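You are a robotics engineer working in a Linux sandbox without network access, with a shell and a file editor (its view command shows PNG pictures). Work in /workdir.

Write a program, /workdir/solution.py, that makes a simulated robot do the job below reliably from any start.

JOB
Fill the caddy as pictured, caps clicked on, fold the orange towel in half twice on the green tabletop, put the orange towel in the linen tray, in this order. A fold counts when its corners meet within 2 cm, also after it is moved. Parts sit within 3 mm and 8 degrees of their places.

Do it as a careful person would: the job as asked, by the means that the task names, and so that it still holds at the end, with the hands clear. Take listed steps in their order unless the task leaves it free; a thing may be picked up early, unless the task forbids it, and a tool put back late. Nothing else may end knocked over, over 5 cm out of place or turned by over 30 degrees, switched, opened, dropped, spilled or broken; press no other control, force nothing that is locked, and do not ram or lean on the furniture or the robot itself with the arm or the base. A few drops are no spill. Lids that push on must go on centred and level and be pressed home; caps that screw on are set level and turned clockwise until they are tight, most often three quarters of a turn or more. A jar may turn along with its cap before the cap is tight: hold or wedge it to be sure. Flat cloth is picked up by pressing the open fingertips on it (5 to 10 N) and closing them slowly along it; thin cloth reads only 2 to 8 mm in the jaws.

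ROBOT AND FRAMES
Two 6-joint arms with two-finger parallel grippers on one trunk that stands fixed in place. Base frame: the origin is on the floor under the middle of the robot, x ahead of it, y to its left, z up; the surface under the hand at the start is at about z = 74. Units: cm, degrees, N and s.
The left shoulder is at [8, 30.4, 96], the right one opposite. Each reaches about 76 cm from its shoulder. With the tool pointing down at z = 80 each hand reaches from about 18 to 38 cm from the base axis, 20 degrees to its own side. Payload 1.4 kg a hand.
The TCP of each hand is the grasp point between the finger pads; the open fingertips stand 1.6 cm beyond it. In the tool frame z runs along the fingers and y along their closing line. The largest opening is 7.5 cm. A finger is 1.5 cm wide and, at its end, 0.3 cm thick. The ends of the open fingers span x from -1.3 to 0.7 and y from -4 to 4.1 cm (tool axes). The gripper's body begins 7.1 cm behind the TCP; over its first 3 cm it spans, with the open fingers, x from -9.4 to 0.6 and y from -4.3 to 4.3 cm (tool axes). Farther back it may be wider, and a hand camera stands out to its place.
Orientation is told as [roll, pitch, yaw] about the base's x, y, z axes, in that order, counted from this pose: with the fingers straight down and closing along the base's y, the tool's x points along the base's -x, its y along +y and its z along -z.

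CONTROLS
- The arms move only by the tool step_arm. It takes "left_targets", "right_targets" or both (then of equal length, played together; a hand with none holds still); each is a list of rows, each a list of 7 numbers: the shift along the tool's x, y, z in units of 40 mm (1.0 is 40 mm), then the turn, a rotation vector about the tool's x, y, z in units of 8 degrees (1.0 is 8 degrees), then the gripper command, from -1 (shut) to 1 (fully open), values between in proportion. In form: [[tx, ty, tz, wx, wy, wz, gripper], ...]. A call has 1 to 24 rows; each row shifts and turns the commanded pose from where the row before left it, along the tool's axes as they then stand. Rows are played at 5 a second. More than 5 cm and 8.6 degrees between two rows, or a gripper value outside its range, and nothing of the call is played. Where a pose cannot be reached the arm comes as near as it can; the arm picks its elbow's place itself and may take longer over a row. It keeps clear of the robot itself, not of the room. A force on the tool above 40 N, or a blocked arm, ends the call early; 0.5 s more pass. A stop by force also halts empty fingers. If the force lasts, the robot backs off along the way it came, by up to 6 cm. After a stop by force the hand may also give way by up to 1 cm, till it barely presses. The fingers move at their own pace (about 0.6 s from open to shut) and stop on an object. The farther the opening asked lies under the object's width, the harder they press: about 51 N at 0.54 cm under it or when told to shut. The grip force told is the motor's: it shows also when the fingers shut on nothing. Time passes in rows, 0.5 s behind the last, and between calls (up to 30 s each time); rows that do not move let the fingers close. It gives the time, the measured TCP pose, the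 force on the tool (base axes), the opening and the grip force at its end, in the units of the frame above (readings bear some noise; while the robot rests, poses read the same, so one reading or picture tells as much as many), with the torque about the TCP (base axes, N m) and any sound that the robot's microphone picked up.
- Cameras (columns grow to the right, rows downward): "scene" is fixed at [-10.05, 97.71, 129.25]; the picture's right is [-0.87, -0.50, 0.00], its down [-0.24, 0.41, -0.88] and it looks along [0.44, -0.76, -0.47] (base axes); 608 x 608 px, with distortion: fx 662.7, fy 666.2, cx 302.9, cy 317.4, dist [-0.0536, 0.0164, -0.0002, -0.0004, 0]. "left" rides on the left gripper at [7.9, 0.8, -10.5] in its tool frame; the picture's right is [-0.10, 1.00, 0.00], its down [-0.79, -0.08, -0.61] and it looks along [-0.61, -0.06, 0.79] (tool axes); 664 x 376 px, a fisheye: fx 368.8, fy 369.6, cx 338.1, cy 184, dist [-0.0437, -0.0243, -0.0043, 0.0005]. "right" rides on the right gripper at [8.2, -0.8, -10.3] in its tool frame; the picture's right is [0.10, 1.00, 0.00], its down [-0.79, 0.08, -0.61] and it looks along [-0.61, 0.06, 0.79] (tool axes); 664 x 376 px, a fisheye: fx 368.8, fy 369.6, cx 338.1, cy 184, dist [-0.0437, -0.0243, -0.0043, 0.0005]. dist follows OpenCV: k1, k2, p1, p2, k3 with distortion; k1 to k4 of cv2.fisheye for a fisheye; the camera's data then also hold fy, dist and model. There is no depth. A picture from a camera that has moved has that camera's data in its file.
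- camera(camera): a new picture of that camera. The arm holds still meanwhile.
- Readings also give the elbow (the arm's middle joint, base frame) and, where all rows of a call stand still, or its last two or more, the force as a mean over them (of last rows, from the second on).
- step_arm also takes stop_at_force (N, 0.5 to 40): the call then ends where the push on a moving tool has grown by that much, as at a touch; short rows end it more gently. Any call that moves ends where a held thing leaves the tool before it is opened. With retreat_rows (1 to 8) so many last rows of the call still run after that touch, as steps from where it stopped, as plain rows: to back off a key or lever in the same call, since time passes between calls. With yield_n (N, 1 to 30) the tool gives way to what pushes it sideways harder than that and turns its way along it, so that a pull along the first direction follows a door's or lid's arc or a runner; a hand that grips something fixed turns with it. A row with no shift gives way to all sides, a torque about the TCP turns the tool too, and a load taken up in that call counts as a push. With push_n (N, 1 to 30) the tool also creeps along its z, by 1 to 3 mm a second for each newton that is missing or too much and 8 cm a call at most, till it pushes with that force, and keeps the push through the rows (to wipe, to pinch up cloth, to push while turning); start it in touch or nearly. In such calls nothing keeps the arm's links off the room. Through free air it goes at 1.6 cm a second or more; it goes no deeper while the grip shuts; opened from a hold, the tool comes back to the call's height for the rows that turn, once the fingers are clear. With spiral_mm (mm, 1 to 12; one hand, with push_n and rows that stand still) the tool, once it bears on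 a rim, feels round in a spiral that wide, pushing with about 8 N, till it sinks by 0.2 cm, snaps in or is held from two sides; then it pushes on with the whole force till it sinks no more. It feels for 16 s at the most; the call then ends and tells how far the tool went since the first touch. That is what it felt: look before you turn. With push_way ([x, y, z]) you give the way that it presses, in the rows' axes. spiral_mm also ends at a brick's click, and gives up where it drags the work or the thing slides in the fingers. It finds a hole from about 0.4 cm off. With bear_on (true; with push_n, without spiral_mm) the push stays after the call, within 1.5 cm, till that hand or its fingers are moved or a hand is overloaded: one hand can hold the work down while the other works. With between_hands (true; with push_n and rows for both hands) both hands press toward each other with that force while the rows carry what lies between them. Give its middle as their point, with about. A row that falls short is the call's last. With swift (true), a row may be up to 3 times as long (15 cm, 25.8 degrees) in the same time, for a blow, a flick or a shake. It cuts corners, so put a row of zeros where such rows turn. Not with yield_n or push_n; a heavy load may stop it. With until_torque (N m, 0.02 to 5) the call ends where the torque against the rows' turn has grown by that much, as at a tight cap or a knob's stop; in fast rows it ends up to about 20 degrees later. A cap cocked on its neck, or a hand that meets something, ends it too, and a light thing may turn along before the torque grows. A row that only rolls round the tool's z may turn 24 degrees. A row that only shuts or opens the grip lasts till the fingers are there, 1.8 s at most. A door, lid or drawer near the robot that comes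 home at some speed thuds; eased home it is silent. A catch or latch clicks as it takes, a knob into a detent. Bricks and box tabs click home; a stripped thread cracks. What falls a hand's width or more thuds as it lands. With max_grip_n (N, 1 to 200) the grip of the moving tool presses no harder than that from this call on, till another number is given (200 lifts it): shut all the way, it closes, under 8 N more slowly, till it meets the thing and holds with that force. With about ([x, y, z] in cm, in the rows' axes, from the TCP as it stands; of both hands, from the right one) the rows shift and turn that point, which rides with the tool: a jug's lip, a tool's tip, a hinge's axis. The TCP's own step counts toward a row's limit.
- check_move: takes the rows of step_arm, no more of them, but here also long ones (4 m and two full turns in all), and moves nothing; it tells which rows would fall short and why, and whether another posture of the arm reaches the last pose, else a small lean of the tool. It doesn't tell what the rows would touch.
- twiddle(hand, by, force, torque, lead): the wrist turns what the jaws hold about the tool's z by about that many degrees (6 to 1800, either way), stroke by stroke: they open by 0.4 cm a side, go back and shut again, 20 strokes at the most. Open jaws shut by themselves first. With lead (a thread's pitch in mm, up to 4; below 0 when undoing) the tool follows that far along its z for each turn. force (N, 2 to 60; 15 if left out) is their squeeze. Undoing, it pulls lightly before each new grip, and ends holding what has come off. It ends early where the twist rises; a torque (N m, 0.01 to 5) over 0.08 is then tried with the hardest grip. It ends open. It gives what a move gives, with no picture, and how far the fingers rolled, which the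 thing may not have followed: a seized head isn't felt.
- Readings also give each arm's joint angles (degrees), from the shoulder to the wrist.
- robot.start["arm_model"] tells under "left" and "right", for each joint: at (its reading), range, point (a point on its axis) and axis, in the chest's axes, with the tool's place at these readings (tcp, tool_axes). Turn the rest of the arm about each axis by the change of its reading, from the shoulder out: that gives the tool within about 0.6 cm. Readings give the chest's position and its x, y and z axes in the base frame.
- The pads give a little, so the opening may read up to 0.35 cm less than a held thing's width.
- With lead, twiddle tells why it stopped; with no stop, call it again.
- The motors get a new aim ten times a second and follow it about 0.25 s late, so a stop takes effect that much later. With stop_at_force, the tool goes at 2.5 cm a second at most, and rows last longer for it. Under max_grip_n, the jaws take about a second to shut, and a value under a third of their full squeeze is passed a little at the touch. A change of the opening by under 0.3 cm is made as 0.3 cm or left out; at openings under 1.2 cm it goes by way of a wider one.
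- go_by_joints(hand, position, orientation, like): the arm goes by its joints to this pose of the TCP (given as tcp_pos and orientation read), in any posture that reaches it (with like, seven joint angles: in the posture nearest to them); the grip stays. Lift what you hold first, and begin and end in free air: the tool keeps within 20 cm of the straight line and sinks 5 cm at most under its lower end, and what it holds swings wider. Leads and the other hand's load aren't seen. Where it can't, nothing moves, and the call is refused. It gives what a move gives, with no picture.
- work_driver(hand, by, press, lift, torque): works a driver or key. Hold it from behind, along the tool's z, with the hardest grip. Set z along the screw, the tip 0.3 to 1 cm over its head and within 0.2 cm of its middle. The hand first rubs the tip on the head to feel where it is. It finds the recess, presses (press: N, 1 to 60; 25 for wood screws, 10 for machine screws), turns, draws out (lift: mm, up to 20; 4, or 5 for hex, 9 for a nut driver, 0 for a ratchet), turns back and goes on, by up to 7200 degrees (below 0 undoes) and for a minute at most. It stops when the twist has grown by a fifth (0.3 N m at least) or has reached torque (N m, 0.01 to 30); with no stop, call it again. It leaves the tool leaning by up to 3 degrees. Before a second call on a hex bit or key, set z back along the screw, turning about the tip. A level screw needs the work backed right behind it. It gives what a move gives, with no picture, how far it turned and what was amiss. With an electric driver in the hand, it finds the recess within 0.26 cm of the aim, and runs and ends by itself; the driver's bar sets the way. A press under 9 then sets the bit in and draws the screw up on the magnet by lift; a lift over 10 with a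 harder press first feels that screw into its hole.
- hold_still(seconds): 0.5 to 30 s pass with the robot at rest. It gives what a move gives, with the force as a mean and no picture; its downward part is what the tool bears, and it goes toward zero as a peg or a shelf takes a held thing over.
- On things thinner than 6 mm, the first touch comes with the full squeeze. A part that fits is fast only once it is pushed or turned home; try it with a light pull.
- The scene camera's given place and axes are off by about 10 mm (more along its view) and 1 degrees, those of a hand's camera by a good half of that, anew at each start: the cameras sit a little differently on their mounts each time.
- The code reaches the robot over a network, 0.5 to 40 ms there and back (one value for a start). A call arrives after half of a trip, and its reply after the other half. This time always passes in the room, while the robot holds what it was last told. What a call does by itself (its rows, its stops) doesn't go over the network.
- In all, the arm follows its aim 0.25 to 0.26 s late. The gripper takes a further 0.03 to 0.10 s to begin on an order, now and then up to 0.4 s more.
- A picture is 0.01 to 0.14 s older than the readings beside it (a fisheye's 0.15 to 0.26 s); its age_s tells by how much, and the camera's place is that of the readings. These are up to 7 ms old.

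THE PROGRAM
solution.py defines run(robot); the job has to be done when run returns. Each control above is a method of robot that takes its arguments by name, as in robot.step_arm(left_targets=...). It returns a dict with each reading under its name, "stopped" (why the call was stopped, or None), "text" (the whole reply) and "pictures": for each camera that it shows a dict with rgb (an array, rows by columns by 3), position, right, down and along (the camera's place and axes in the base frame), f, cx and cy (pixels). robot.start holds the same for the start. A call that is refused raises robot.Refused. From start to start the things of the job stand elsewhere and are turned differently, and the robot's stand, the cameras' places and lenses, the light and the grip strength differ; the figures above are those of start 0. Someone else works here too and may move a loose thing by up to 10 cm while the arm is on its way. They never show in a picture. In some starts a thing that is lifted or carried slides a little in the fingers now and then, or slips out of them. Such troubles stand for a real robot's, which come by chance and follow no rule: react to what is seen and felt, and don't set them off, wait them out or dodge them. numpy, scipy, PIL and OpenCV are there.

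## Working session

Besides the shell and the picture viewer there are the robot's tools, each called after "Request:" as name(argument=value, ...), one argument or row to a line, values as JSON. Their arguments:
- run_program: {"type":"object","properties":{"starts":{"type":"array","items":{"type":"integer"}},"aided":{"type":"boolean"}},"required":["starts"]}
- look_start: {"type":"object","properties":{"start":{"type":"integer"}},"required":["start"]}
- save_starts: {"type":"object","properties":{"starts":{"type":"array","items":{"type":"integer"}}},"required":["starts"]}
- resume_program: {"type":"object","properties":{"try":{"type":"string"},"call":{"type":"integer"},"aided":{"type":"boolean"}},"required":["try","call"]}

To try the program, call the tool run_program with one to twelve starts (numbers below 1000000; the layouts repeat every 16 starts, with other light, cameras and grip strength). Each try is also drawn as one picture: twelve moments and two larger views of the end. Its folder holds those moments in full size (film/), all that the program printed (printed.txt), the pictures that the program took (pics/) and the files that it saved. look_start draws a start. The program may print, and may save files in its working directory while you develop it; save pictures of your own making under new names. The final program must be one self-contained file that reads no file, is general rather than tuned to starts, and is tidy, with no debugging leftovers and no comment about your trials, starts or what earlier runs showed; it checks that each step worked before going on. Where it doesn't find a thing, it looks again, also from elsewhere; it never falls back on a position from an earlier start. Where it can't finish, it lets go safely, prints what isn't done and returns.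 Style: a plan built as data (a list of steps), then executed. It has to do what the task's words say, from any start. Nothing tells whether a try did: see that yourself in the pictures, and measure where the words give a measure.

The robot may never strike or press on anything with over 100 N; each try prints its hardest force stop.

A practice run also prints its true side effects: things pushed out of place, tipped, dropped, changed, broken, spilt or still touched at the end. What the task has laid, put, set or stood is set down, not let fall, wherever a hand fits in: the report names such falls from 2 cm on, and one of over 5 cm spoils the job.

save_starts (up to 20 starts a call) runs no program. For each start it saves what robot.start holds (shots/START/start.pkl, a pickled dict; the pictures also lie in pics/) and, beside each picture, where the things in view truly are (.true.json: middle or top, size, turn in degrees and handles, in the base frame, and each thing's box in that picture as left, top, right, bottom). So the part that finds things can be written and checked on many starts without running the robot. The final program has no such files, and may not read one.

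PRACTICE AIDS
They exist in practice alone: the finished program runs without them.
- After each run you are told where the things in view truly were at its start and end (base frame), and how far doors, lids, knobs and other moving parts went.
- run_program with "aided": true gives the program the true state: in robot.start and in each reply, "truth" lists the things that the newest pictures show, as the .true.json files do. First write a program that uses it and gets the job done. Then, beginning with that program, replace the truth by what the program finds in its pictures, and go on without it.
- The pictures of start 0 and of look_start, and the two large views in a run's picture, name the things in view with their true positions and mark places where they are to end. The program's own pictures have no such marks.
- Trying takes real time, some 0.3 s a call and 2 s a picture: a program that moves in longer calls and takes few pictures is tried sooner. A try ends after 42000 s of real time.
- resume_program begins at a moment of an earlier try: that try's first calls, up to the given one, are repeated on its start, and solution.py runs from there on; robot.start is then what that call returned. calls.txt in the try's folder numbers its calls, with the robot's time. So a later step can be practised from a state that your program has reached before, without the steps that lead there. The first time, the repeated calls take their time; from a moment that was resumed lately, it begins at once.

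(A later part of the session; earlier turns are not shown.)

```bash
cd /workdir && cat src/10_geometry.py src/20_arm.py
```

```text
import copy
import functools
import itertools
import math
from collections import namedtuple

import cv2
import numpy as np
from scipy import ndimage
from scipy.optimize import lsq_linear
from scipy.spatial import ConvexHull
from scipy.spatial.distance import cdist
from scipy.spatial.transform import Rotation

TABLE_Z = 74.0
UP = np.array([0.0, 0.0, 1.0])
HANDS = ("left", "right")
TOOL_DOWN = np.diag([-1.0, 1.0, -1.0])


class Trouble(Exception):
    """A step did not work out."""


class Stopped(Trouble):
    """The robot ended a move early."""


class Undone(Trouble):
    """The work that a step builds on has to be done again."""


# ---------------------------------------------------------------- geometry

def vec(*values):
    return np.array(values, float)


def unit(v):
    return v / np.maximum(np.linalg.norm(v, axis=-1, keepdims=True), 1e-9)


def norm(v):
    return float(np.linalg.norm(v))


def cross(a, b):
    return a[..., [1, 2, 0]] * b[..., [2, 0, 1]] - a[..., [2, 0, 1]] * b[..., [1, 2, 0]]


def squared(R):
    return Rotation.from_matrix(R).as_matrix()


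def rot(rotvec):
    return cv2.Rodrigues(np.asarray(rotvec, float))[0]


def rotvec(R):
    return Rotation.from_matrix(R).as_rotvec()


def wrap(angle, period=360.0):
    return (angle + period / 2) % period - period / 2


def bearing(v):
    return math.degrees(math.atan2(v[1], v[0]))


def heading(degrees):
    return vec(math.cos(math.radians(degrees)), math.sin(math.radians(degrees)), 0.0)


def turn_z(degrees):
    return rot(UP * math.radians(degrees))


def tool_axes(roll=0.0, pitch=0.0, yaw=0.0):
    return Rotation.from_euler("xyz", [roll, pitch, yaw], degrees=True).as_matrix() @ TOOL_DOWN


def tool_angles(R):
    return Rotation.from_matrix(R @ TOOL_DOWN.T).as_euler("xyz", degrees=True)


def pose(position=(0, 0, 0), R=None):
    T = np.eye(4)
    T[:3, 3] = position
    if R is not None:
        T[:3, :3] = R
    return T


def inverse(T):
    return pose(-T[:3, :3].T @ T[:3, 3], T[:3, :3].T)


def apply(T, points):
    return np.asarray(points, float) @ T[:3, :3].T + T[:3, 3]


def shifted(T, shift):
    return pose(T[:3, 3] + shift, T[:3, :3])


def nudged(T, step):
    """T after a shift and a turn about its origin, both in the outer frame."""
    return pose(T[:3, 3] + step[:3], rot(step[3:]) @ T[:3, :3])


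def difference(A, B):
    """The step that takes pose B to pose A."""
    return np.r_[A[:3, 3] - B[:3, 3], rotvec(A[:3, :3] @ B[:3, :3].T)]


def blend(A, B, share):
    return nudged(A, share * difference(B, A))


def steps_between(A, B, step):
    gap = difference(B, A)
    return max(1, math.ceil(norm(gap[:3]) / step), math.ceil(math.degrees(norm(gap[3:])) / min(6.5, 3 * step)))


def lattice(x, y, z, spacing=1.2):
    axes = [np.linspace(low, high, 1 + math.ceil((high - low) / spacing)) for low, high in (x, y, z)]
    return np.stack(np.meshgrid(*axes), axis=-1).reshape(-1, 3)


def camera_pose(picture):
    return pose(picture["position"], squared(np.array([picture["right"], picture["down"], picture["along"]]).T))


def tilt_of(T):
    return math.degrees(math.acos(np.clip(T[2, 2], -1, 1)))



# ---------------------------------------------------------------- arms

WIDEST = 7.5
PAD = vec(-0.12, 0.0, 0.9)
HAND_BODY = np.vstack([lattice((-10, 1), (-4.3, 4.3), (-6.8, -6.8)), lattice((-10, 1), (-4.3, 4.3), (-9, -9), 2.2),
                       lattice((-7, -1), (-2.9, 2.9), (-20, -11), 3), lattice((7.8, 10.6), (-2, 2), (-13, -10.2), 1.5),
                       lattice((0, 8), (-1, 1), (-12.5, -12.5), 2), lattice((-8, 1), (-6.2, 6.2), (-7.1, -7.1), 3.1)])


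def from_trunk(points):
    """How far points keep from the platform and the columns that the arms stand on."""
    x, y, z = points[:, 0], np.abs(points[:, 1]), points[:, 2]
    platform = np.linalg.norm(np.maximum([x - 15.5, y - 45, z - 85], 0), axis=0)
    column = np.maximum(np.hypot(x - 7, y - 30.4) - 5.2, z - 104)
    return min(platform.min(), column.min())


class Kinematics:
    """One arm's joints as the robot describes them."""

    JOINTS = [0, 1, 3, 4, 5, 6]
    STRAIGHTEST = 19.0

    def __init__(self, model, chest):
        self.zero = np.array(model["at"])[self.JOINTS]
        self.limits = np.array(model["range"], float)[self.JOINTS]
        self.limits[2, 0] = self.STRAIGHTEST
        self.points = np.array(model["point"])[self.JOINTS] + chest
        self.axes = unit(np.array(model["axis"])[self.JOINTS])
        self.tool = pose(np.array(model["tcp"]) + chest, squared(np.array(model["tool_axes"]).T))

    def chain(self, q):
        """The tool's pose, and each joint's point and axis."""
        R, t = np.eye(3), np.zeros(3)
        points, axes = np.empty((6, 3)), np.empty((6, 3))
        for i in range(6):
            points[i], axes[i] = R @ self.points[i] + t, R @ self.axes[i]
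            R = R @ rot(self.axes[i] * math.radians(q[i] - self.zero[i]))
            t = points[i] - R @ self.points[i]
        return pose(t, R) @ self.tool, points, axes

    def forward(self, q):
        return self.chain(q)[0]

    def levers(self, q, point):
        """How a point riding with the tool moves, in cm for each radian of each joint."""
        T, points, axes = self.chain(q)
        return cross(axes, apply(T, point) - points).T

    def weight_torques(self, q):
        """Roughly what the arm's own weight puts on each joint, in N m."""
        T, points, axes = self.chain(q)
        middles = np.array([points[0], (points[1] + points[2]) / 2, (points[2] + points[3]) / 2,
                            (points[3] + points[4]) / 2, points[5], apply(T, (-4, 0, -9))])
        weights = np.triu(np.tile(vec(0, 12, 10, 4.5, 4, 7), (6, 1)))
        arms = weights @ middles - weights.sum(axis=1, keepdims=True) * points
        return np.einsum("ij,ij->i", cross(arms, -UP), axes) / 100

    def solve(self, T, near, margin=0.0):
        """Joint angles for a tool pose, or None where it is out of reach."""
        low, high = self.limits[:, 0] + margin, self.limits[:, 1] - margin
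        low[2] += 2 * margin
        q = np.clip(np.array(near, float), low, high)
        for _ in range(30):
            now, points, axes = self.chain(q)
            miss = np.r_[T[:3, 3] - now[:3, 3], 20 * cv2.Rodrigues(T[:3, :3] @ now[:3, :3].T)[0].ravel()]
            if norm(miss) < 0.004:
                return q
            J = np.vstack([cross(axes, now[:3, 3] - points).T, 20 * axes.T])
            step = np.degrees(np.linalg.solve(J.T @ J + 0.3 * np.eye(6), J.T @ miss))
            moved = np.clip(q + step * min(1.0, 30 / np.abs(step).max()), low, high)
            if np.abs(moved - q).max() < 1e-3 + 0.05 * min(np.abs(step).max(), 30):
                break
            q = moved
        return None


class Arm:
    """An arm's readings and commands, and how its true pose differs from them.

    errors holds the camera's slip on its mount (6), the joints' offsets (6), their flex under
    weight (3) and further offsets that hold only near the present posture (6).
    """

    ERRORS = np.r_[np.zeros(12), 0.04, 0.06, 0.45, np.zeros(6)]
    SPREADS = vec(0.6, 0.5, 0.6, 0.6, 0.6, 0.6, 0.7, 1.2, 1.2, 2.2, 2.2, 2.2, 0.06, 0.1, 0.25,
                  0.15, 0.15, 0.2, 0.4, 0.4, 0.4)
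    SLACK = vec(0.14, 0.08, 0.05, 0, 0.03, 0)
    STIFFNESS = vec(80, 80, 80, 10.5, 10.5, 10.5)
    WORTH_TURNING = vec(0.5, 1.3, 0.9, 0.5, 0.12, 1.5)

    def __init__(self, name, start):
        self.name, self.side = name, 1 if name == "left" else -1
        self.kin = Kinematics(start["arm_model"][name], vec(*start["chest position"]))
        self.errors = self.ERRORS.copy()
        self.lag = np.outer([-1, 0, 1], [0.2, 0.8, 0.55, 0.45, 0.3, 0.35])
        self.read(start)
        self.mount = inverse(self.kin.forward(self.q)) @ camera_pose(start["pictures"][name])
        self.opening, self.travelled, self.adrift = WIDEST, 0.0, True
        self.restart(self.q)

    def restart(self, aim):
        self.aim, self.goal = aim.copy(), aim.copy()
        self.way, self.lead, self.push = np.zeros(6, int), np.zeros(6), np.zeros(3)

    def read(self, reply):
        coarse = np.array(reply[f"{self.name}_joint angles"])[Kinematics.JOINTS]
        told = pose(reply[f"{self.name}_tcp_pos"], tool_axes(*reply[f"{self.name}_orientation"]))
        fine = self.kin.solve(told, coarse, -5)
        self.q = coarse if fine is None else fine
        self.width, self.force = reply[f"{self.name}_width"], vec(*reply[f"{self.name}_force"])

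    def bend(self, q, errors):
        return errors[6:12] + errors[15:] + np.r_[0, errors[12:15], errors[14], 0] * self.kin.weight_torques(q)

    def pose_at(self, q, errors=None):
        return self.kin.forward(q + self.bend(q, self.errors if errors is None else errors))

    def pose(self, errors=None):
        """Where the tool truly is."""
        return self.pose_at(self.here, errors)

    @property
    def here(self):
        return self.q - self.SLACK * self.way

    def camera(self, errors=None):
        errors = self.errors if errors is None else errors
        return self.pose(errors) @ nudged(np.eye(4), np.r_[errors[:3], np.radians(errors[3:6])]) @ self.mount

    def joints_for(self, T, near=None, margin=0.0):
        """The readings at which the tool is truly at T, or None."""
        if near is None:
            turn = bearing(T[:3, 3] - self.kin.points[0])
            lean = math.atan2(T[:3, 2] @ heading(turn), -T[2, 2])
            yaw = bearing(-rot(lean * cross(UP, heading(turn))) @ T[:3, 0])
            near = vec(-self.side * turn, 20, 85, 70 - math.degrees(lean), 90, self.side * wrap(yaw - turn))
        true = self.kin.solve(T, near, -5)
        if true is None:
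            return None
        q = true - self.bend(true - self.bend(true, self.errors), self.errors)
        inside = (q >= self.kin.limits[:, 0] + margin).all() and (q <= self.kin.limits[:, 1] - margin).all()
        return q if inside and q[2] >= Kinematics.STRAIGHTEST + 4 * margin else None

    def reaches(self, *poses, margin=2.5):
        for T in poses:
            q = self.joints_for(T, margin=margin)
            if q is None or from_trunk(apply(self.kin.forward(q), HAND_BODY)) < 0.5:
                return False
        return True

    def along(self, poses, start=None):
        """Joint angles for a run of poses."""
        path = [self.here if start is None else start]
        for T in poses:
            path.append(self.joints_for(T, path[-1], -1.0))
            if path[-1] is None:
                raise Trouble(f"the {self.name} hand cannot reach {T[:3, 3].round(1)}")
        return path[1:]

    def line(self, T, step=3.0, start=None):
        """A straight path to T, from here or from the end of another path."""
        first = self.pose() if start is None else self.pose_at(start)
        count = steps_between(first, T, step)
        return self.along([blend(first, T, (i + 1) / count) for i in range(count)], start)

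    def swing(self, T, start=None):
        """A path to T on which all joints turn evenly."""
        start = self.here if start is None else start
        end = self.joints_for(T)
        if end is None:
            raise Trouble(f"the {self.name} hand cannot reach {T[:3, 3].round(1)}")
        count = max(steps_between(self.pose_at(start), T, 3.6), math.ceil(np.abs(end - start).max() / 9))
        return [start + (end - start) * (i + 1) / count for i in range(count)]

    def creep(self, T, point, step):
        """A short path that brings a point of the tool to its place at T.

        A joint that turns back jumps, so none does for a small gain: the tool leans a little instead.
        """
        start, goal = self.here, self.along([T])[0]
        need = goal - start
        held = (need * self.way < 0) & (np.abs(need) < self.WORTH_TURNING)
        low, high = np.where(held & (self.way > 0), -1e-4, -60.0), np.where(held & (self.way < 0), 1e-4, 60.0)
        _, _, axes = self.kin.chain(goal)
        J = np.vstack([self.kin.levers(goal, point) * [[1], [1], [0.6]], 3.0 * axes.T])
        change = lsq_linear(J, J @ need, (low, high)).x
        change[(change * self.way < 0) & (np.abs(change) < 0.12)] = 0
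        count = steps_between(self.pose(), T, step)
        return [start + change * (i + 1) / count for i in range(count)]

    def aims(self, path, push):
        """Where to aim the joints along a path: ahead by their friction, and by their spring for a push."""
        aims, before, aim = [], self.here, self.aim
        for q, pushing in zip(path, np.linspace(self.push, push, len(path) + 1)[1:]):
            moving = np.abs(q - before) > 0.025
            way = np.where(moving, np.sign(q - before), self.way).astype(int)
            self.lead = np.where(way == self.way, self.lead, self.lag[way + 1, range(6)])
            spring = np.degrees(pushing @ self.kin.levers(q, PAD) / 100 / self.STIFFNESS)
            wanted = q + self.SLACK * way + self.lead + spring
            aim = wanted if pushing.any() or self.push.any() else np.where(moving, wanted, aim)
            aims.append(np.clip(aim, self.kin.limits[:, 0] + 0.3, self.kin.limits[:, 1] - 0.3))
            self.way, self.push, self.goal, before = way, pushing, q, np.where(moving, q, before)
        return aims

    def astray(self):
        """Whether the tool stands far from where it was sent."""
        gap = difference(self.kin.forward(self.goal), self.kin.forward(self.q))
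        return norm(gap[:3]) > 4.0 or math.degrees(norm(gap[3:])) > 14

    def rows_needed(self, old, new):
        for parts in itertools.count(1):
            poses = [self.kin.forward(q) for q in np.linspace(old, new, parts + 1)]
            gaps = [difference(b, a) for a, b in zip(poses, poses[1:])]
            if all(norm(gap[:3]) < 4.6 and math.degrees(norm(gap[3:])) < 8.0 for gap in gaps):
                return parts

    def row(self, aim, opening):
        step = difference(inverse(self.kin.forward(self.aim)) @ self.kin.forward(aim), np.eye(4))
        self.aim, self.opening = aim, opening
        return np.r_[step[:3] / 4, np.degrees(step[3:]) / 8, np.clip(2 * opening / WIDEST - 1, -1, 1)].tolist()

    def learn_lag(self, moved):
        """Note how far each joint has stayed behind its aim."""
        seen, usual = self.aim - self.q, self.lag[self.way + 1, range(6)]
        self.lead = np.clip(seen, usual - 0.9, usual + 0.9)
        for joint in np.flatnonzero((np.abs(moved) > 1.5) & (self.way != 0)):
            self.lag[self.way[joint] + 1, joint] += 0.12 * (self.lead[joint] - usual[joint])


class Rig:
    """Moves the robot."""

    def __init__(self, robot):
        self.robot, self.heard = robot, ""
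        self.arms = self.left, self.right = [Arm(name, robot.start) for name in HANDS]

    def take(self, reply):
        self.heard += str(reply.get("heard") or "")
        for arm in self.arms:
            before = arm.q
            arm.read(reply)
            arm.travelled += norm(arm.q - before)

    def settle(self, arm):
        """In free air, give an arm whose aim is unknown a known one again, about where it stands."""
        for shift in ((0, 0, 0), (0, 0, 2), (-3, 0, 0), (2, 0, -1)):
            T = shifted(arm.kin.forward(arm.q), shift)
            aim = arm.kin.solve(T, arm.q, 0.3)
            if aim is None or not arm.adrift:
                continue
            try:
                reply = self.robot.go_by_joints(hand=arm.name, position=T[:3, 3].tolist(),
                                                orientation=tool_angles(T[:3, :3]).tolist(),
                                                like=np.insert(aim, 2, 0.0).tolist())
            except self.robot.Refused:
                note("refused", __import__("sys").exc_info()[1])
                continue
            self.take(reply)
            arm.adrift = bool(reply["stopped"])
            arm.restart(arm.q if arm.adrift else aim)

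    def send(self, rows, **options):
        """Play each arm's rows. After an early stop the arms are aimed at where they stand."""
        count = len(next(iter(rows.values())))
        for first in range(0, count, 24):
            reply = self.robot.step_arm(**{f"{arm.name}_targets": rows[arm][first:first + 24] for arm in rows}, **options)
            self.take(reply)
            astray = "out of reach" in reply["text"] or (first + 24 >= count and any(arm.astray() for arm in rows))
            if astray:  #D
                note("ASTRAY", [line for line in reply["text"].splitlines() if "reach" in line], [arm.aim - arm.q for arm in rows])
            if reply["stopped"] or astray:
                for arm in rows:
                    arm.restart(arm.q)
                    arm.adrift = True
                raise Stopped(reply["stopped"] or "the arm did not follow")

    def play(self, paths, opening=None, push=(0, 0, 0), rest=0, **options):
        """Run the arms along their paths, while the jaws go to an opening and the push grows to a force."""
        count = max(len(path) for path in paths.values())
        began = {arm: arm.q for arm in paths}
        plans = {}
        for arm, path in paths.items():
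            aims = arm.aims(list(path) + [path[-1]] * (count - len(path)), vec(*push))
            openings = np.linspace(arm.opening, arm.opening if opening is None else opening, count + 1)[1:]
            plans[arm] = list(zip(aims, openings))
        rows = {arm: [] for arm in paths}
        for i in range(count + rest):
            steps = {arm: (arm.aim, *plan[min(i, count - 1)]) for arm, plan in plans.items()}
            parts = max(arm.rows_needed(old, aim) for arm, (old, aim, _) in steps.items())
            for arm, (old, aim, width) in steps.items():
                rows[arm] += [arm.row(old + (aim - old) * (k + 1) / parts, width) for k in range(parts)]
        self.send(rows, **options)
        for arm in paths:
            if not arm.push.any():
                arm.learn_lag(arm.q - began[arm])

    def move(self, arm, T, step=3.0, **options):
        self.play({arm: arm.line(T, step)}, **options)

    def set_jaws(self, arms, opening, rows=1, rest=1, **options):
        """Open or shut the jaws with the aims left as they are."""
        widths = {arm: [*np.linspace(arm.opening, opening, rows + 1)[1:], *[opening] * rest] for arm in arms}
        try:
            self.send({arm: [arm.row(arm.aim, width) for width in widths[arm]] for arm in arms}, **options)
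        except Stopped:
            if opening == 0 or any(abs(arm.width - opening) > 0.6 for arm in arms):
                raise

    def creep(self, arm, T, point=PAD, step=0.4, **options):
        self.play({arm: arm.creep(T, point, step)}, **options)

    def trim(self, arm, T, point=PAD, within=0.1, tries=2):
        """Work off what friction has left of the way to T."""
        for _ in range(tries):
            if norm((apply(T, point) - apply(arm.pose(), point)) * (1, 1, 0.4)) > within:
                self.creep(arm, T, point)

    def rise(self, arm, level):
        """Lift the hand to a level, straight up at first."""
        now = arm.pose()
        if now[2, 3] < level - 0.5:
            path = arm.line(self.raised(arm, now, min(level, now[2, 3] + 5)), 2.0)
            self.play({arm: path + arm.line(self.raised(arm, now, level), 3.0, path[-1])})
        self.settle(arm)

    def travel(self, arm, T, level=90.0, opening=None, rest=2):
        """Go to T with the TCP no lower than the level on the way across."""
        if arm.adrift:
            self.rise(arm, level)
        now, path = arm.pose(), []
        if now[2, 3] < level - 0.5:
            path = arm.line(self.raised(arm, now, level))
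        over = self.raised(arm, T, level)
        path += arm.swing(over, path[-1] if path else None)
        if over[2, 3] > T[2, 3]:
            path += arm.line(T, 2.5, path[-1])
        self.play({arm: path}, opening, rest=rest)

    @staticmethod
    def raised(arm, T, level):
        """A pose that the arm reaches straight above T, drawn in and leant if need be."""
        high = shifted(T, max(0.0, level - T[2, 3]) * UP)
        outward = unit((T[:3, 3] - arm.kin.points[0]) * (1, 1, 0))
        for lean in range(0, 40, 4):
            leant = nudged(high, np.r_[0, 0, 0, math.radians(lean) * cross(outward, UP)])
            if arm.reaches(leant, margin=2.0):
                return leant
        return high
```

```bash
cd /workdir && cat src/35_things.py src/40_scene.py
```

```text
# ---------------------------------------------------------------- the things of the job

WHITE = (PALE, GREY)
METAL = (PALE, GREY, DARK, WOOD, OTHER, YELLOW)
FLOOR = 0.8
COLOURS = {"blue": BLUE, "green": GREEN, "pink": PINK}
RINGS = {"blue": (3.3, 7.19), "green": (3.3, 0.98), "pink": (3.3, -5.23)}
MUG_RING, SOAP_DISH, BRUSH_DISH, SLOT = (-3.0, 7.77), (-3.17, 1.63), (-3.17, -5.06), (3.23, -9.7)
COLLAR = 9.04


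def bottle_shape(colour):
    return [turned([(1.85, 0), (1.89, 0.05), (1.89, 3.3)], [colour]),
            turned([(1.92, 3.3), (1.92, 7.08)], WHITE),
            turned([(1.89, 7.08), (1.89, 7.71), (1.31, 8.48)], [colour]),
            turned([(1.34, 8.8), (1.34, COLLAR)], [colour]),
            turned([(0.89, 8.48), (0.89, 10.04), (0.76, 10.2)], [colour])]


def cap_shape(colour):
    return [turned([(1.35, 0), (1.35, 1.87), (1.23, 2.0)], [colour])]


def ring_shape(colour, at=(0, 0)):
    return [turned([(2.365, FLOOR), (2.365, 3.37)], [colour], at)]


def disc(radius, thickness, colours):
    """A coin about its middle, its faces looking along y."""
    angles = np.arange(24) * np.pi / 12
    return Piece([(radius * math.sin(a), y, radius * math.cos(a)) for a in angles
                  for y in (-thickness / 2, thickness / 2)], colours, 0.15)


@functools.lru_cache(maxsize=64)
def finger_shape(width):
    """Both fingers in the tool's frame."""
    shape = []
    for side in (1, -1):
        def level(z, front, back, thickness):
            return [(front, side * width / 2, z), (front, side * (width / 2 + thickness), z),
                    (back, side * width / 2, z), (back, side * (width / 2 + 0.15), z)]

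        tip, knee, root = level(1.65, 0.47, -0.71, 0.28), level(-0.62, 0.45, -2.49, 0.69), level(-3, 0.45, -3.93, 1.61)
        shape += [Piece(tip + knee, [DARK, GREY], 0.15), Piece(knee + root, [DARK, GREY], 0.15),
                  Piece(level(-2.9, 0.55, -4.03, 1.7) + level(-7, 1, -9, 3), [])]
    return shape


MUG = [turned([(2.15, 0), (2.47, 6.95), (2.42, 7.0)], [YELLOW])]
SOAP = [block((3.4, 5.0, 2.17), 0, WHITE, rounding=0.51)]
BRISTLES = (2.2, 6.1, 1.35)
BRUSH = [block(BRISTLES, 1.15, []), block((2.4, 6.4, 1.2), 0, METAL + (ORANGE,), rounding=0.3)]
ROUGH_BRUSH = [block((2.3, 6.2, 2.4), 0, METAL + (ORANGE,), rounding=0.3), block((1, 1, 0.5), 0.3, (WOOD, YELLOW))]
HOLDER_FOOT = 3.0
HOLDER = [block((2.7, 0.9, 2.4), 0.4, []), block((4.0, HOLDER_FOOT, 0.02), 0.38, METAL)]
ROUGH_HOLDER = [HOLDER[1], block((1.5, 0.1, 1.5), 1.2, (YELLOW, WOOD))]
EMPTY_HOLDER = [block((3.0, 0.9, 1.0), 0.4, []), HOLDER[1]]
COIN = [disc(1.3, 0.22, (YELLOW, WOOD, OTHER))]
CADDY = [block((12.37, 21.6, 0.585), FLOOR - 0.585, WHITE, rounding=0.29),
         turned([(2.65, FLOOR), (2.65, 2.37)], WHITE, MUG_RING),
         block((4.15, 5.7, 0.87), FLOOR, WHITE, SOAP_DISH),
         block((3.15, 7.15, 0.87), FLOOR, WHITE, BRUSH_DISH),
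         block((3.45, 1.0, 1.22), FLOOR, WHITE, SLOT)]
CADDY += [ring_shape(COLOURS[name], at)[0] for name, at in RINGS.items()]
TRAY = [Piece([(x * (14 + r * math.cos(a)), y * (9 + r * math.sin(a)), z) for r, z in ((1.35, 0), (1.5, 4.4))
               for a in np.radians(range(0, 91, 22)) for x in (1, -1) for y in (1, -1)], [BLUE], 0.5)]
FURNITURE = [block((40, 90, 11), TABLE_Z, [], (-4.5, 0)), turned([(6, 85), (6, 104)], [], (7, 30.4)),
             turned([(6, 85), (6, 104)], [], (7, -30.4))]


class Thing:
    """Something to be found. It lies at a spot on the table, or rides on a holder: a hand or another thing."""

    def __init__(self, name, shape, period=0, rough=None):
        self.name, self.shape, self.rough, self.period = name, shape, rough or shape, period
        self.spot, self.index, self.placed = None, None, False
        self.holder, self.offset, self.seated, self.hints = None, None, False, []
        self.height, self.large = max(piece.high[2] for piece in shape), shape[0].radius > 10
        self.colours = functools.reduce(lambda a, b: a | b, [piece.colours for piece in shape + self.rough])

    @property
    def found(self):
        return self.holder.found if isinstance(self.holder, Thing) else self.placed

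    def pose(self):
        return on_table(*self.spot) if self.holder is None else self.holder.pose() @ self.offset

    def put_on(self, holder, offset, seated=False):
        self.holder, self.offset, self.seated, self.placed, self.hints = holder, offset, seated, True, []

    def lose(self):
        self.holder, self.offset, self.seated, self.placed = None, None, False, False


def job_things():
    things = [Thing("caddy", CADDY, 360)]
    things += [Thing(f"{name} bottle", bottle_shape(colour)) for name, colour in COLOURS.items()]
    things += [Thing("mug", MUG)]
    things += [Thing(f"{name} cap", cap_shape(colour)) for name, colour in COLOURS.items()]
    things += [Thing("soap", SOAP, 180), Thing("brush", BRUSH, 180, ROUGH_BRUSH),
               Thing("coin holder", HOLDER, 180, ROUGH_HOLDER), Thing("coin", COIN, 180), Thing("tray", TRAY, 180)]
    things[-2].put_on(things[-3], pose((0, 0, 1.75)))
    return {thing.name: thing for thing in things}
# ---------------------------------------------------------------- where things are

def depth_in(region):
    """How far each cell of a map lies inside a region."""
    return ndimage.distance_transform_edt(region) - ndimage.distance_transform_edt(~region) + 0.5 - region


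class Scene:
    """A Kalman filter over both arms' errors and the spots of the things on the table, and maps of the table and the towel."""

    MAP = lattice((0, 90), (-80, 80), (TABLE_Z, TABLE_Z), 1.0).reshape(161, 91, 3)

    def __init__(self, rig):
        self.rig, self.things = rig, job_things()
        self.caddy, self.tray = self.things["caddy"], self.things["tray"]
        self.bare, self.cloth, size = np.zeros(self.MAP.shape[:2], bool), np.full(self.MAP.shape[:2], 0.4), len(Arm.ERRORS)
        self.mean = np.r_[Arm.ERRORS, Arm.ERRORS, np.zeros(3 * len(self.things))]
        self.cov = np.diag(np.r_[Arm.SPREADS, Arm.SPREADS, np.ones(3 * len(self.things))] ** 2)
        for i, arm in enumerate(rig.arms):
            arm.index, arm.errors = np.arange(size) + i * size, self.mean[i * size:(i + 1) * size]
        for i, thing in enumerate(self.things.values()):
            first = 2 * size + 3 * i
            thing.index, thing.spot = np.arange(3) + first, self.mean[first:first + 3]

    def look(self, arm):
        """A new picture from a hand's camera, with that hand's fingers masked."""
        view = View(self.rig.robot.camera(camera=arm.name)["pictures"][arm.name])
        local, kept = arm.index[15:], math.exp(-arm.travelled / 45)
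        self.mean[local] *= kept
        self.cov[local] *= kept
        self.cov[:, local] *= kept
        self.cov[local, local] += (1 - kept ** 2) * Arm.SPREADS[15:] ** 2
        view.arm, view.pose, arm.travelled = arm, arm.camera(), 0.0
        fingers = finger_shape(round(max(arm.width, 0.0), 2))
        if arm.width > 3 and not self.held_by(arm):
            self.measure_fingers(view, fingers)
        robot = view.cover(fingers, arm.pose(), 5) | view.facing(FURNITURE[:1])
        view.labels[robot & view.showing(1 << DARK | 1 << GREY)] = UNSEEN
        view.labels[view.cover(fingers, arm.pose(), 1)] = UNSEEN
        steep = np.linalg.norm(self.MAP - view.eye, axis=2) < 2 * (view.eye[2] - TABLE_Z)
        lying, shown = all(hand.width > 3 for hand in self.rig.arms), view.labels_at(view.project(self.MAP))
        plain = steep & view.showing(1 << TABLE | lying << ORANGE, shown)
        self.bare |= plain
        self.cloth += 0.4 * plain * ((shown == ORANGE) - self.cloth)
        return view

    def reader(self, values):
        """A function that reads a map at points."""
        return lambda points: ndimage.map_coordinates(values, np.moveaxis(points - self.MAP[0, 0], -1, 0)[1::-1], order=1, mode="nearest")

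    def off_towel(self):
        """A function that tells how far points lie outside the towel."""
        covered = ndimage.binary_opening(self.cloth > 0.6, np.ones((4, 4)))
        return self.reader(depth_in(~covered) if covered.any() else np.full(covered.shape, 99.0))

    def room(self, without=None):
        """A function that tells how far points lie inside the bare table, with one thing thought away."""
        gaps = depth_in(ndimage.binary_fill_holes(ndimage.binary_opening(self.bare, np.ones((5, 5)))))
        for thing in self.things.values():
            if thing.found and thing.holder is None and thing is not without:
                local = apply(inverse(thing.pose()), self.MAP.reshape(-1, 3))
                gaps = np.min([gaps] + [piece.gap(local - 9 * UP).reshape(gaps.shape) for piece in thing.shape[:2]], axis=0)
        return self.reader(gaps)

    def held_by(self, arm):
        return [thing for thing in self.things.values() if thing.holder is arm]

    def rates(self, view, where, index):
        """How the pose at which something appears in a picture changes with the state."""
        H, seen = np.zeros((6, len(self.mean))), where()
        for i in np.r_[view.arm.index, index].astype(int):
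            self.mean[i] += 0.01
            H[:, i] = difference(view.pose @ inverse(view.arm.camera()) @ where(), seen) / 0.01
            self.mean[i] -= 0.01
        return H

    def correct(self, view, H, spread, step, information):
        """Take in a fitted pose, which lies a step from the expected one."""
        prior = np.linalg.inv(spread)
        gain = self.cov @ H.T @ prior
        self.mean += gain @ step
        self.cov -= gain @ (spread - np.linalg.inv(prior + information)) @ gain.T
        view.pose = view.arm.camera()

    def measure_fingers(self, view, fingers):
        tool, H = view.arm.pose(), self.rates(view, view.arm.pose, [])
        spread = H @ self.cov @ H.T + np.linalg.inv(stiffness(0.12, 0.5))
        reach = 40 if spread[0, 0] > 0.1 else 10
        fit = fit_outline(view, fingers, tool, np.linalg.inv(spread), reach=reach, against_dark=True)
        if fit.good(35, 0.5):
            self.correct(view, H, spread, difference(fit.pose, tool), fit.information)

    def spread_of(self, view, thing):
        """The rates of a thing's apparent pose, and its covariance."""
        base = thing
        while isinstance(base.holder, Thing):
            base = base.holder
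        H = self.rates(view, thing.pose, base.index)
        sight, size = thing.pose()[:3, 3] - view.eye, 2 * max(piece.radius for piece in thing.shape)
        noise = np.linalg.inv(stiffness(0.03, 0.25 + 5 / size) if base is thing else stiffness(0.15, 2.5))
        noise[:3, :3] += np.outer(sight, sight) * (0.004 + 0.001 * norm(sight) / size) ** 2
        return H, H @ self.cov @ H.T + noise

    def around(self, view, thing):
        """The other things that may hide a part of this one."""
        middle = apply(thing.pose(), (0, 0, thing.height / 2))
        reach = max(piece.radius for piece in thing.shape) + 7
        return [(other.shape, other.pose()) for other in self.things.values() if other.found and other is not thing
                and norm(cross(other.pose()[:3, 3] - middle, unit(middle - view.eye))) < reach + 8 * other.large]

    def forget(self, thing, spot, shift=3.0, turn=15.0):
        """Start a thing's spot afresh."""
        thing.spot[:] = spot
        self.cov[thing.index] = self.cov[:, thing.index] = 0
        self.cov[thing.index, thing.index] = vec(shift, shift, turn) ** 2

    def measure(self, view, thing, start=None, share=0.6):
        """Fit a thing's outline from where it is expected, or from another start. Returns the fit, if it is sound."""
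        expected = thing.pose()
        if not view.inside(view.project(apply(expected, (0, 0, thing.height / 2))), -25 - 20 * thing.height - 200 * thing.large):
            return None
        H, spread = self.spread_of(view, thing)
        prior, others = np.linalg.inv(spread), self.around(view, thing)
        fit = fit_outline(view, thing.shape, expected if start is None else start, prior, others,
                          reach=10, centre=expected)
        step = difference(fit.pose, expected)
        inner = view.cover(thing.shape, fit.pose, -2) & (view.labels != UNSEEN)
        for shape, place in others:
            if norm(place[:3, 3] - view.eye) < norm(expected[:3, 3] - view.eye) + 4 and shape is not CADDY:
                inner &= ~view.cover(shape, place)
        filled = view.showing(thing.colours)[inner].sum() / max(inner.sum(), 1)
        enough = 0.4 * len(outline(view, thing.shape, fit.pose, others, whole=True)[0])
        surprise = step @ prior @ step
        glimpsed = start is None and thing.found and fit.good(30, 0.75) and surprise < 20
        if not (glimpsed or fit.good(max(12, min(enough, 110)), share)) or filled < 0.7 or surprise > 40:
            return None
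        self.correct(view, H, spread, step, fit.information)
        return fit

    def find(self, view, thing, roam=0.0):
        """Look for a loose thing where it is expected, then round about. One that was moved gets a new spot."""
        doubt = 0.0
        if thing.found:
            doubt = math.sqrt(np.trace(self.spread_of(view, thing)[1][:2, :2]))
            if doubt < 1.2 and self.measure(view, thing, share=0.7):
                return True
            centre, reach = thing.spot.copy(), max(roam, 1.5 + 3 * doubt)
        else:
            centre, reach = view.on_level(view.centre, TABLE_Z), 45.0
        old = self.mean.copy(), self.cov.copy()
        spots = self.candidates(view, thing, centre, reach)
        if doubt > 1.2 and thing.large:
            spots += sorted(centre + lattice((-6, 6), (-6, 6), (0, 0), 1.5), key=lambda spot: norm(spot - centre))
        for spot in spots:
            spot[2] = thing.spot[2] + wrap(spot[2] - thing.spot[2], thing.period or 1e-6)
            if thing.found and self.measure(view, thing, on_table(*spot)):
                return True
        for spot in spots if not thing.found or (roam and doubt < 1.2) else []:
            self.forget(thing, spot)
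            if self.measure(view, thing, share=0.68):
                thing.put_on(None, None)
                return True
            self.mean[:], self.cov = old[0], old[1].copy()
        thing.hints += [] if thing.found else spots[:2]
        return False

    def in_plain_sight(self, view, thing):
        """Whether nearly all of a thing would show in a picture."""
        points = np.vstack([piece.corners[::5] for piece in thing.shape])
        eye_level = norm(thing.pose()[:3, 3] - view.eye)
        mask = view.labels == UNSEEN
        for shape, place in self.around(view, thing):
            if norm(place[:3, 3] - view.eye) < eye_level + 3 and shape is not CADDY:
                mask = mask | view.cover(shape, place)
        pixels = view.project(apply(thing.pose(), points))
        hidden = view.sample(mask.astype(np.float32), pixels[None]).ravel() > 0
        return eye_level < 48 and (view.inside(pixels, 4) & ~hidden).mean() > 0.9

    def candidates(self, view, thing, centre, reach):
        if thing is self.tray:
            return search(view, TRAY, centre, reach, np.arange(-90, 90, 8), 0.9)
        if thing is not self.caddy:
            yaws = np.arange(0, thing.period or 1, 10)
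            return [spot for spot in search(view, thing.rough, centre, reach, yaws) if self.may_lie_at(spot)]
        rings = [(vec(*RINGS[name]), spot[:2]) for name, colour in COLOURS.items()
                 for spot in search(view, ring_shape(colour), centre, reach + 8, [0], 0.4)]
        pairs = []
        for (a, seen_a), (b, seen_b) in itertools.combinations(rings, 2):
            if norm(a - b) > 1 and abs(norm(seen_a - seen_b) / norm(a - b) - 1) < 0.17:
                yaw = bearing(seen_a - seen_b) - bearing(a - b)
                pairs.append((-norm(a - b), vec(*((seen_a + seen_b) / 2 - turn_z(yaw)[:2, :2] @ (a + b) / 2), yaw)))
        return [spot for _, spot in sorted(pairs, key=lambda pair: pair[0])][:5]

    def may_lie_at(self, spot):
        """Loose things lie between the robot and the picture board, whose drawings are not to be taken for them."""
        x, y, _ = apply(inverse(self.caddy.pose()), (*spot[:2], TABLE_Z))
        return self.caddy.found and spot[0] > 12 and -34 < x < 8.5 and -50 < y < 30

    def update(self, view, wanted=None):
        """Find or refresh the loose things in a picture: the large ones, then with those masked the small ones."""
        seen, things = set(), list(self.things.values())
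        for group in [things[:5]] + [[thing] for thing in things[5:]]:
            for thing in group:
                if thing.holder is None and thing.name != "coin" and (thing is not self.tray or view.arm is self.rig.right):
                    due = thing.found and self.in_plain_sight(view, thing)
                    if self.find(view, thing, 14.0 if due or thing is wanted else 0.0):
                        seen.add(thing)
                    elif due and self.shows_table(view, thing):
                        thing.lose()
                elif thing.seated and thing.name.endswith("bottle") and self.measure(view, thing, share=0.7):
                    seen.add(thing)
            for thing in group:
                if thing.found:
                    self.mask(view, thing)
        return seen

    def mask(self, view, thing):
        """Blank a thing out of a picture, but for what stands before it."""
        T, own = thing.pose(), np.zeros(view.labels.shape, bool)
        for colours in {piece.colours for piece in thing.shape}:
            own |= view.cover([piece for piece in thing.shape if piece.colours == colours], T, 2) & view.showing(colours or thing.colours)
        for shape, place in self.around(view, thing):
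            if norm(place[:3, 3] - view.eye) < norm(T[:3, 3] - view.eye) + 6 * (thing is self.caddy) and shape is not CADDY:
                own &= ~view.cover(shape, place, 3)
        view.labels[own] = UNSEEN

    def glance(self):
        """Take hints of where missing things may be from the room's camera."""
        view = View(self.rig.robot.camera(camera="scene")["pictures"]["scene"])
        for thing in self.things.values():
            if thing.found:
                self.mask(view, thing)
        for thing in self.things.values():
            if not thing.found and thing.holder is None and thing is not self.tray:
                thing.hints += self.candidates(view, thing, vec(40, 25), 45.0)[:2]

    def shows_table(self, view, thing):
        """Whether there is bare table where a thing should surely be."""
        sure = np.trace(self.spread_of(view, thing)[1][:2, :2]) < 0.5
        return sure and (view.labels[view.cover(thing.shape, thing.pose())] == TABLE).mean() > 0.7

    def refit(self, view, thing, about, prior):
        """The pose of a thing that may be off the table, fitted about one of its points, or None."""
        others, expected = self.around(view, thing), thing.pose()
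        if thing.name == "soap":
            view = copy.copy(view)
            white = view.cover(CADDY, self.caddy.pose(), 3) & view.showing(self.things["soap"].colours)
            beside = white & ~view.cover(thing.shape, expected, 10)
            if beside.sum() > 300:
                plain = white & (cv2.blur(view.creamy, (3, 3)) < np.median(view.creamy[beside]) + 0.2)
                view.labels = np.where(plain, OTHER, view.labels)
            others = [([piece.painted(OTHER) for piece in shape] if shape is CADDY else shape, T) for shape, T in others]
        shape = [piece.moved(-about) for piece in thing.shape]
        if thing.name == "brush":
            shape[1] = shape[1].painted(WOOD, YELLOW, ORANGE, OTHER)
        for reach in (12, 30):
            fit = fit_outline(view, shape, expected @ pose(about), prior, others, reach=reach)
            if fit.good(12, 0.55):
                return fit.pose @ pose(-about)
        return None

    def measure_held(self, view, thing):
        """Refit how a thing sits in the fingers. Returns whether it showed."""
        tool = view.arm.pose()
        axes = np.kron(np.eye(2), tool[:3, :3])
        prior = axes @ stiffness((0.3, 0.1, 0.3), (1.5, 4, 0.7 if thing.period else 2)) @ axes.T
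        seen = self.refit(view, thing, apply(inverse(thing.offset), PAD), prior)
        if seen is not None:
            thing.offset = inverse(tool) @ seen
        return seen is not None

    def measure_seated(self, view, thing):
        """Refit how a thing sits on another. Returns whether it showed."""
        if thing.name == "brush":
            wood = view.showing(1 << WOOD | 1 << YELLOW | 1 << ORANGE)
            inside, around = (wood & view.cover(thing.shape[1:], thing.pose(), grow) for grow in (3, 25))
            return inside.sum() > max(150, 0.9 * around.sum())
        seen = self.refit(view, thing, vec(0, 0, thing.height / 2), stiffness(0.25, 5))
        if seen is not None:
            thing.offset = inverse(thing.holder.pose()) @ seen
        return seen is not None
```

```bash
cd /workdir && cat src/50_reach.py src/90_plan.py
```

```text
# ---------------------------------------------------------------- room for the hand

CRUISE = 90.0


@functools.lru_cache(maxsize=32)
def finger_points(opening):
    points = []
    for z in np.arange(1.65, -6.5, -0.8):
        back = np.interp(-z, (-1.65, 0.62, 2.9, 4.9, 5.6), (-0.75, -2.55, -4.7, -7.7, -9.6))
        thickness = np.interp(-z, (-1.65, 0.62, 3.0, 6.0), (0.3, 0.7, 1.6, 2.4))
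        for x in np.linspace(back, 0.55, 2 + int(0.55 - back)):
            outer = opening / 2 + np.interp(x, (back, 0.55), (0.3 + 0.25 * thickness, thickness))
            points += [(x, side * y, z) for side in (1, -1) for y in (opening / 2, outer)]
    return np.array(points)


def clearance(scene, T, opening, between=()):
    """How near the hand at T comes to anything but the table. The fingers may touch what is between them."""
    body = apply(T, HAND_BODY)
    points = np.vstack([body, apply(T, finger_points(round(opening, 1)))])
    gaps = [from_trunk(points) - 0.5, body[:, 2].min() - TABLE_Z - 0.8]
    if scene.caddy.found:
        local = apply(inverse(scene.caddy.pose()), points)
        gaps.append(np.maximum(0.8 * (7.5 + 0.73 * local[:, 2] - local[:, 0]), -34 - local[:, 1]).min())
    for thing in scene.things.values():
        if thing.found and not isinstance(thing.holder, Arm):
            local = apply(inverse(thing.pose()), body if thing in between else points)
            local = local[np.linalg.norm(local, axis=1) < 18]
            low = 2.1 if thing is scene.caddy else 0.0
            gaps += [piece.gap(local).min() for piece in thing.shape if len(local) and piece.high[2] > low]
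    return min(gaps)


def bulk(arm, q):
    """Balls that make up an arm at these joint angles: their middles and radii."""
    T, joints, _ = arm.kin.chain(q)
    hand = apply(T, np.vstack([HAND_BODY, finger_points(5.0)[::4]]))
    links = np.vstack([np.linspace(joints[i], joints[i + 1], count) for i, count in ((2, 9), (3, 3), (4, 3))])
    return np.vstack([hand, links]), np.r_[np.zeros(len(hand)), np.full(len(links), 4.5)]


def apart(arm, T, other, q=None):
    """How far an arm with its hand at T keeps from the other arm."""
    joints = arm.joints_for(T)
    if joints is None:
        return -math.inf
    (mine, sizes), (theirs, their_sizes) = bulk(arm, joints), bulk(other, other.here if q is None else q)
    return (cdist(mine, theirs) - sizes[:, None] - their_sizes).min()


def facing(arm, point):
    """The hand's most natural yaw at a point."""
    return float(np.clip(0.6 * bearing(point - arm.kin.points[0]), -45, 45))


def in_line_of_sight(scene, eye, point):
    """Whether neither the robot nor a tall thing stands between an eye and a point."""
    rays = unit(point + np.array([(0, 0, 0), (0, 0, TABLE_Z - point[2])]) - eye)
    solids = [(piece, np.eye(4)) for piece in FURNITURE]
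    solids += [(piece, thing.pose()) for thing in scene.things.values() if thing.found and thing.height > 5
               and not isinstance(thing.holder, Arm) and norm((thing.pose()[:3, 3] - point)[:2]) > 2 for piece in thing.shape[:3]]
    return all(piece.entry(apply(inverse(T), eye), rays @ T[:3, :3]).min() > norm(point - eye) for piece, T in solids)


def vantage(scene, arm, point, height, pitch=-5.0, yaw=None):
    """A free pose, with the TCP at a height, from which the hand's camera has a point well in view."""
    yaw = facing(arm, point) if yaw is None else yaw
    choices = itertools.product((0, 15, -15, 30, -30, 50, -50, 75, -75, 100, -100), (0, 10, -10, -20, 20), (25, 18, 32), (0, 4))
    hidden = []
    for turn, lean, angle, rise in sorted(choices, key=lambda c: abs(c[0]) + 1.5 * abs(c[1]) + 2 * abs(c[2] - 25) + 6 * c[3]):
        R = tool_axes(0, pitch + lean, yaw + turn)
        eye, ray = R @ arm.mount[:3, 3], R @ vec(-math.sin(math.radians(angle)), 0, math.cos(math.radians(angle)))
        if ray[2] < -0.3:
            T = pose(point - eye - ray * (point[2] - eye[2] - height - rise) / ray[2], R)
            clear = in_line_of_sight(scene, T[:3, 3] + eye, point)
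            if (clear or not hidden) and clearance(scene, T, WIDEST) > 1.5 and arm.reaches(T):
                if clear:
                    return T
                hidden.append(T)
    if not hidden:
        raise Trouble(f"the {arm.name} hand finds no place to look at {point.round()} from")
    return hidden[0]


# A grip: the height of the point taken on the thing, that point in the tool's frame, the jaws' width for each
# turn of the hand against the thing (None: any turn), the squeeze, the room beside the fingers, the best pitch,
# and the steepest pitch at which a thing held by its ends goes in well.
Grip = namedtuple("Grip", "height point widths force room pitch steepest", defaults=(90,))

# A hold: the hand's poses in the frames of the thing and of its seat, and the jaws' width on it and before.
Hold = namedtuple("Hold", "pick place width opening gaps cost")


def comfort(gap):
    return float(np.interp(gap, (-1, 0, 0.5, 1.5), (-6, -2, -0.4, 0)))


def choose_hold(scene, arm, thing, grip, base, seat, ways_in, shunned=()):
    """How to take a thing and seat it upright, with the most room for the hand at both ends and the fingers off the towel.

    ways_in are the poses, in the seat's frame, that the thing passes on its way there.
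    """
    thin, lying, off_towel = thing.name == "coin", thing.pose(), scene.off_towel()
    between = (thing, thing.holder, None if base is scene.caddy else base)

    def best(at, turn, roll, pitch, opening, tried=()):
        ranked, upright = [], bearing(at[:3, 0])
        for yaw in range(-120, 121, 10) if turn is None else [wrap(upright + turn)]:
            R = tool_axes(roll, pitch, yaw)
            T = pose(apply(at, (0, 0, grip.height)) - R @ grip.point, R)
            gap = clearance(scene, T, opening, between)
            repeats = sum(math.degrees(norm(rotvec(R @ other.T))) < 14 for other in tried)
            hidden = at is lying and not in_line_of_sight(scene, apply(T, arm.mount[:3, 3]) + 3 * UP, at[:3, 3] + UP)
            snag = max(0.0, 3 - off_towel(apply(T, finger_points(round(opening, 1))[:40])).min()) if at is lying else 0.0
            cost = abs(wrap(yaw - facing(arm, at[:3, 3]))) / 150 + 0.8 * repeats + 0.5 * (hidden + snag) - comfort(gap)
            ranked.append((cost, gap, T))
        for cost, gap, T in sorted(ranked, key=lambda entry: entry[0]):
            passed = [shifted(T, 5 * UP)] if at is lying else [at @ way @ inverse(at) @ T for way in ways_in]
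            if gap > -0.6 and arm.reaches(T, *passed, margin=3.0):
                least = min(gap, clearance(scene, passed[-1], opening, between))
                return cost + comfort(gap) - comfort(least), least, inverse(at) @ T
        return math.inf, None, None

    def cheapest(entries):
        return min(entries, key=lambda entry: entry[0])

    def taken(turns, width, roll, pitches):
        entries = []
        for room, turn, pitch in itertools.product((grip.room, 0.55 * grip.room), turns, pitches):
            opening = min(WIDEST, width + 2 * room)
            cost, gap, T = best(lying, turn, roll, pitch, opening, shunned)
            entries.append((cost + 0.6 * (grip.room - room) + abs(pitch - grip.pitch) / 120, gap, T, opening))
        return cheapest(entries)

    options, pitches = [], range(30, -51, -5)
    any_way = taken((0, 180), grip.widths[0], 0, pitches) if thin else None
    for (turn, width), pitch in itertools.product(grip.widths.items(), pitches):
        turns = [None] if turn is None else [turn, turn + 180]
        for roll in range(-12, 13, 3) if thin else (0, 8, -8) if turn else (0,):
            cost, gap, place = cheapest(best(seat, way, roll, pitch, width + 0.5) for way in turns)
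            if place is not None:
                pick = any_way or taken(turns, width, roll, [pitch])
                cost += pick[0] + abs(pitch - grip.pitch) / 120 + abs(roll) / 30 + (0.3 if turn else 0.7 * (pitch > grip.steepest))
                options.append((cost, Hold(pick[2], place, width, pick[3], (pick[1], gap), cost)))
    cost, hold = min(options, key=lambda entry: entry[0], default=(math.inf, None))
    return hold if cost < math.inf else None


def free_spots(scene, thing):
    """Places on the table that are easy to reach, the clearest first."""
    others = np.array([other.pose()[:3, 3] for other in scene.things.values() if other.found and other is not thing])
    others = np.vstack([others, apply(scene.caddy.pose(), lattice((-6, 6), (-11, 11), (0, 0), 4))])
    spots = lattice((30, 42), (10, 50), (TABLE_Z, TABLE_Z), 2.0)
    room = np.linalg.norm((spots[:, None] - others)[..., :2], axis=2).min(axis=1)
    worth = np.minimum(room, 11) - 0.1 * np.linalg.norm(spots - thing.pose()[:3, 3], axis=1)
    return [spots[i] for i in np.argsort(-worth) if scene.may_lie_at(spots[i] + (-3, 3, 0))]
# ---------------------------------------------------------------- the plan

# A step: its name, how it is done, how the hands are made safe when it fails, how often it may fail,
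# the step that it builds on, and the step to go back to when the earlier work has come undone.
Step = namedtuple("Step", "name action recover tries needs restart", defaults=(2, None, None))


def plan(rig):
    scene = Scene(rig)
    filler, folder = Filler(rig, scene), Folder(rig, scene)
    return [
        Step("look over the table", filler.begin, filler.recover),
        *(Step(f"seat the {seat.thing}", functools.partial(filler.fill, seat), filler.recover) for seat in SEATS),
        Step("find the towel", folder.survey, folder.recover),
        Step("slide the tray aside", folder.make_room, folder.recover, 2, "find the towel"),
        Step("stand the coin holder aside", lambda: filler.make_room(folder.needed()), filler.recover, 2, "find the towel"),
        Step("spread the towel", folder.spread, folder.recover, 20, "find the towel"),
        Step("fold the towel once", folder.fold_lengthwise, folder.recover, 8, "spread the towel", "spread the towel"),
        Step("fold the towel again", folder.fold_across, folder.recover, 8, "fold the towel once", "spread the towel"),
        Step("see that its corners meet", folder.check_on_table, folder.recover, 8, "fold the towel again", "spread the towel"),
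        Step("put the towel in the tray", folder.put_in_tray, folder.recover, 6, "fold the towel again", "slide the tray aside"),
        Step("see that it lies folded", folder.check_in_tray, folder.recover, 6, "put the towel in the tray", "slide the tray aside"),
        Step("put the tray back", folder.put_back, folder.recover),
        Step("put the coin holder back", filler.put_back, filler.recover),
        Step("take the hands away", filler.finish, filler.recover),
    ]


def attempt(name, action):
    """Do something, and return what went wrong, if anything did."""
    try:
        action()
    except Exception as trouble:
        print(f"{name}: {trouble}")
        note(" < ".join(f"{f.name}:{f.lineno}" for f in __import__("traceback").extract_tb(trouble.__traceback__)[::-1]))
        return trouble
    return None


def execute(steps):
    """Work through the steps. Returns the names of those that are not done."""
    names = [step.name for step in steps]
    done, failures, index = {None}, dict.fromkeys(names, 0), 0
    while index < len(steps):
        step, index = steps[index], index + 1
        if step.needs not in done:
            continue
        note("STEP", step.name)
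        trouble = attempt(step.name, step.action)
        if trouble is None:
            done.add(step.name)
            continue
        attempt("let go", step.recover)
        failures[step.name] += 1
        back = names.index(step.restart if isinstance(trouble, Undone) else step.name)
        done -= set(names[back:])
        if failures[step.name] < step.tries:
            index = back
    return [name for name in names if name not in done]


def run(robot):
    left_over = execute(plan(Rig(robot)))
    print("Not done: " + "; ".join(left_over) if left_over else "All done.")
```

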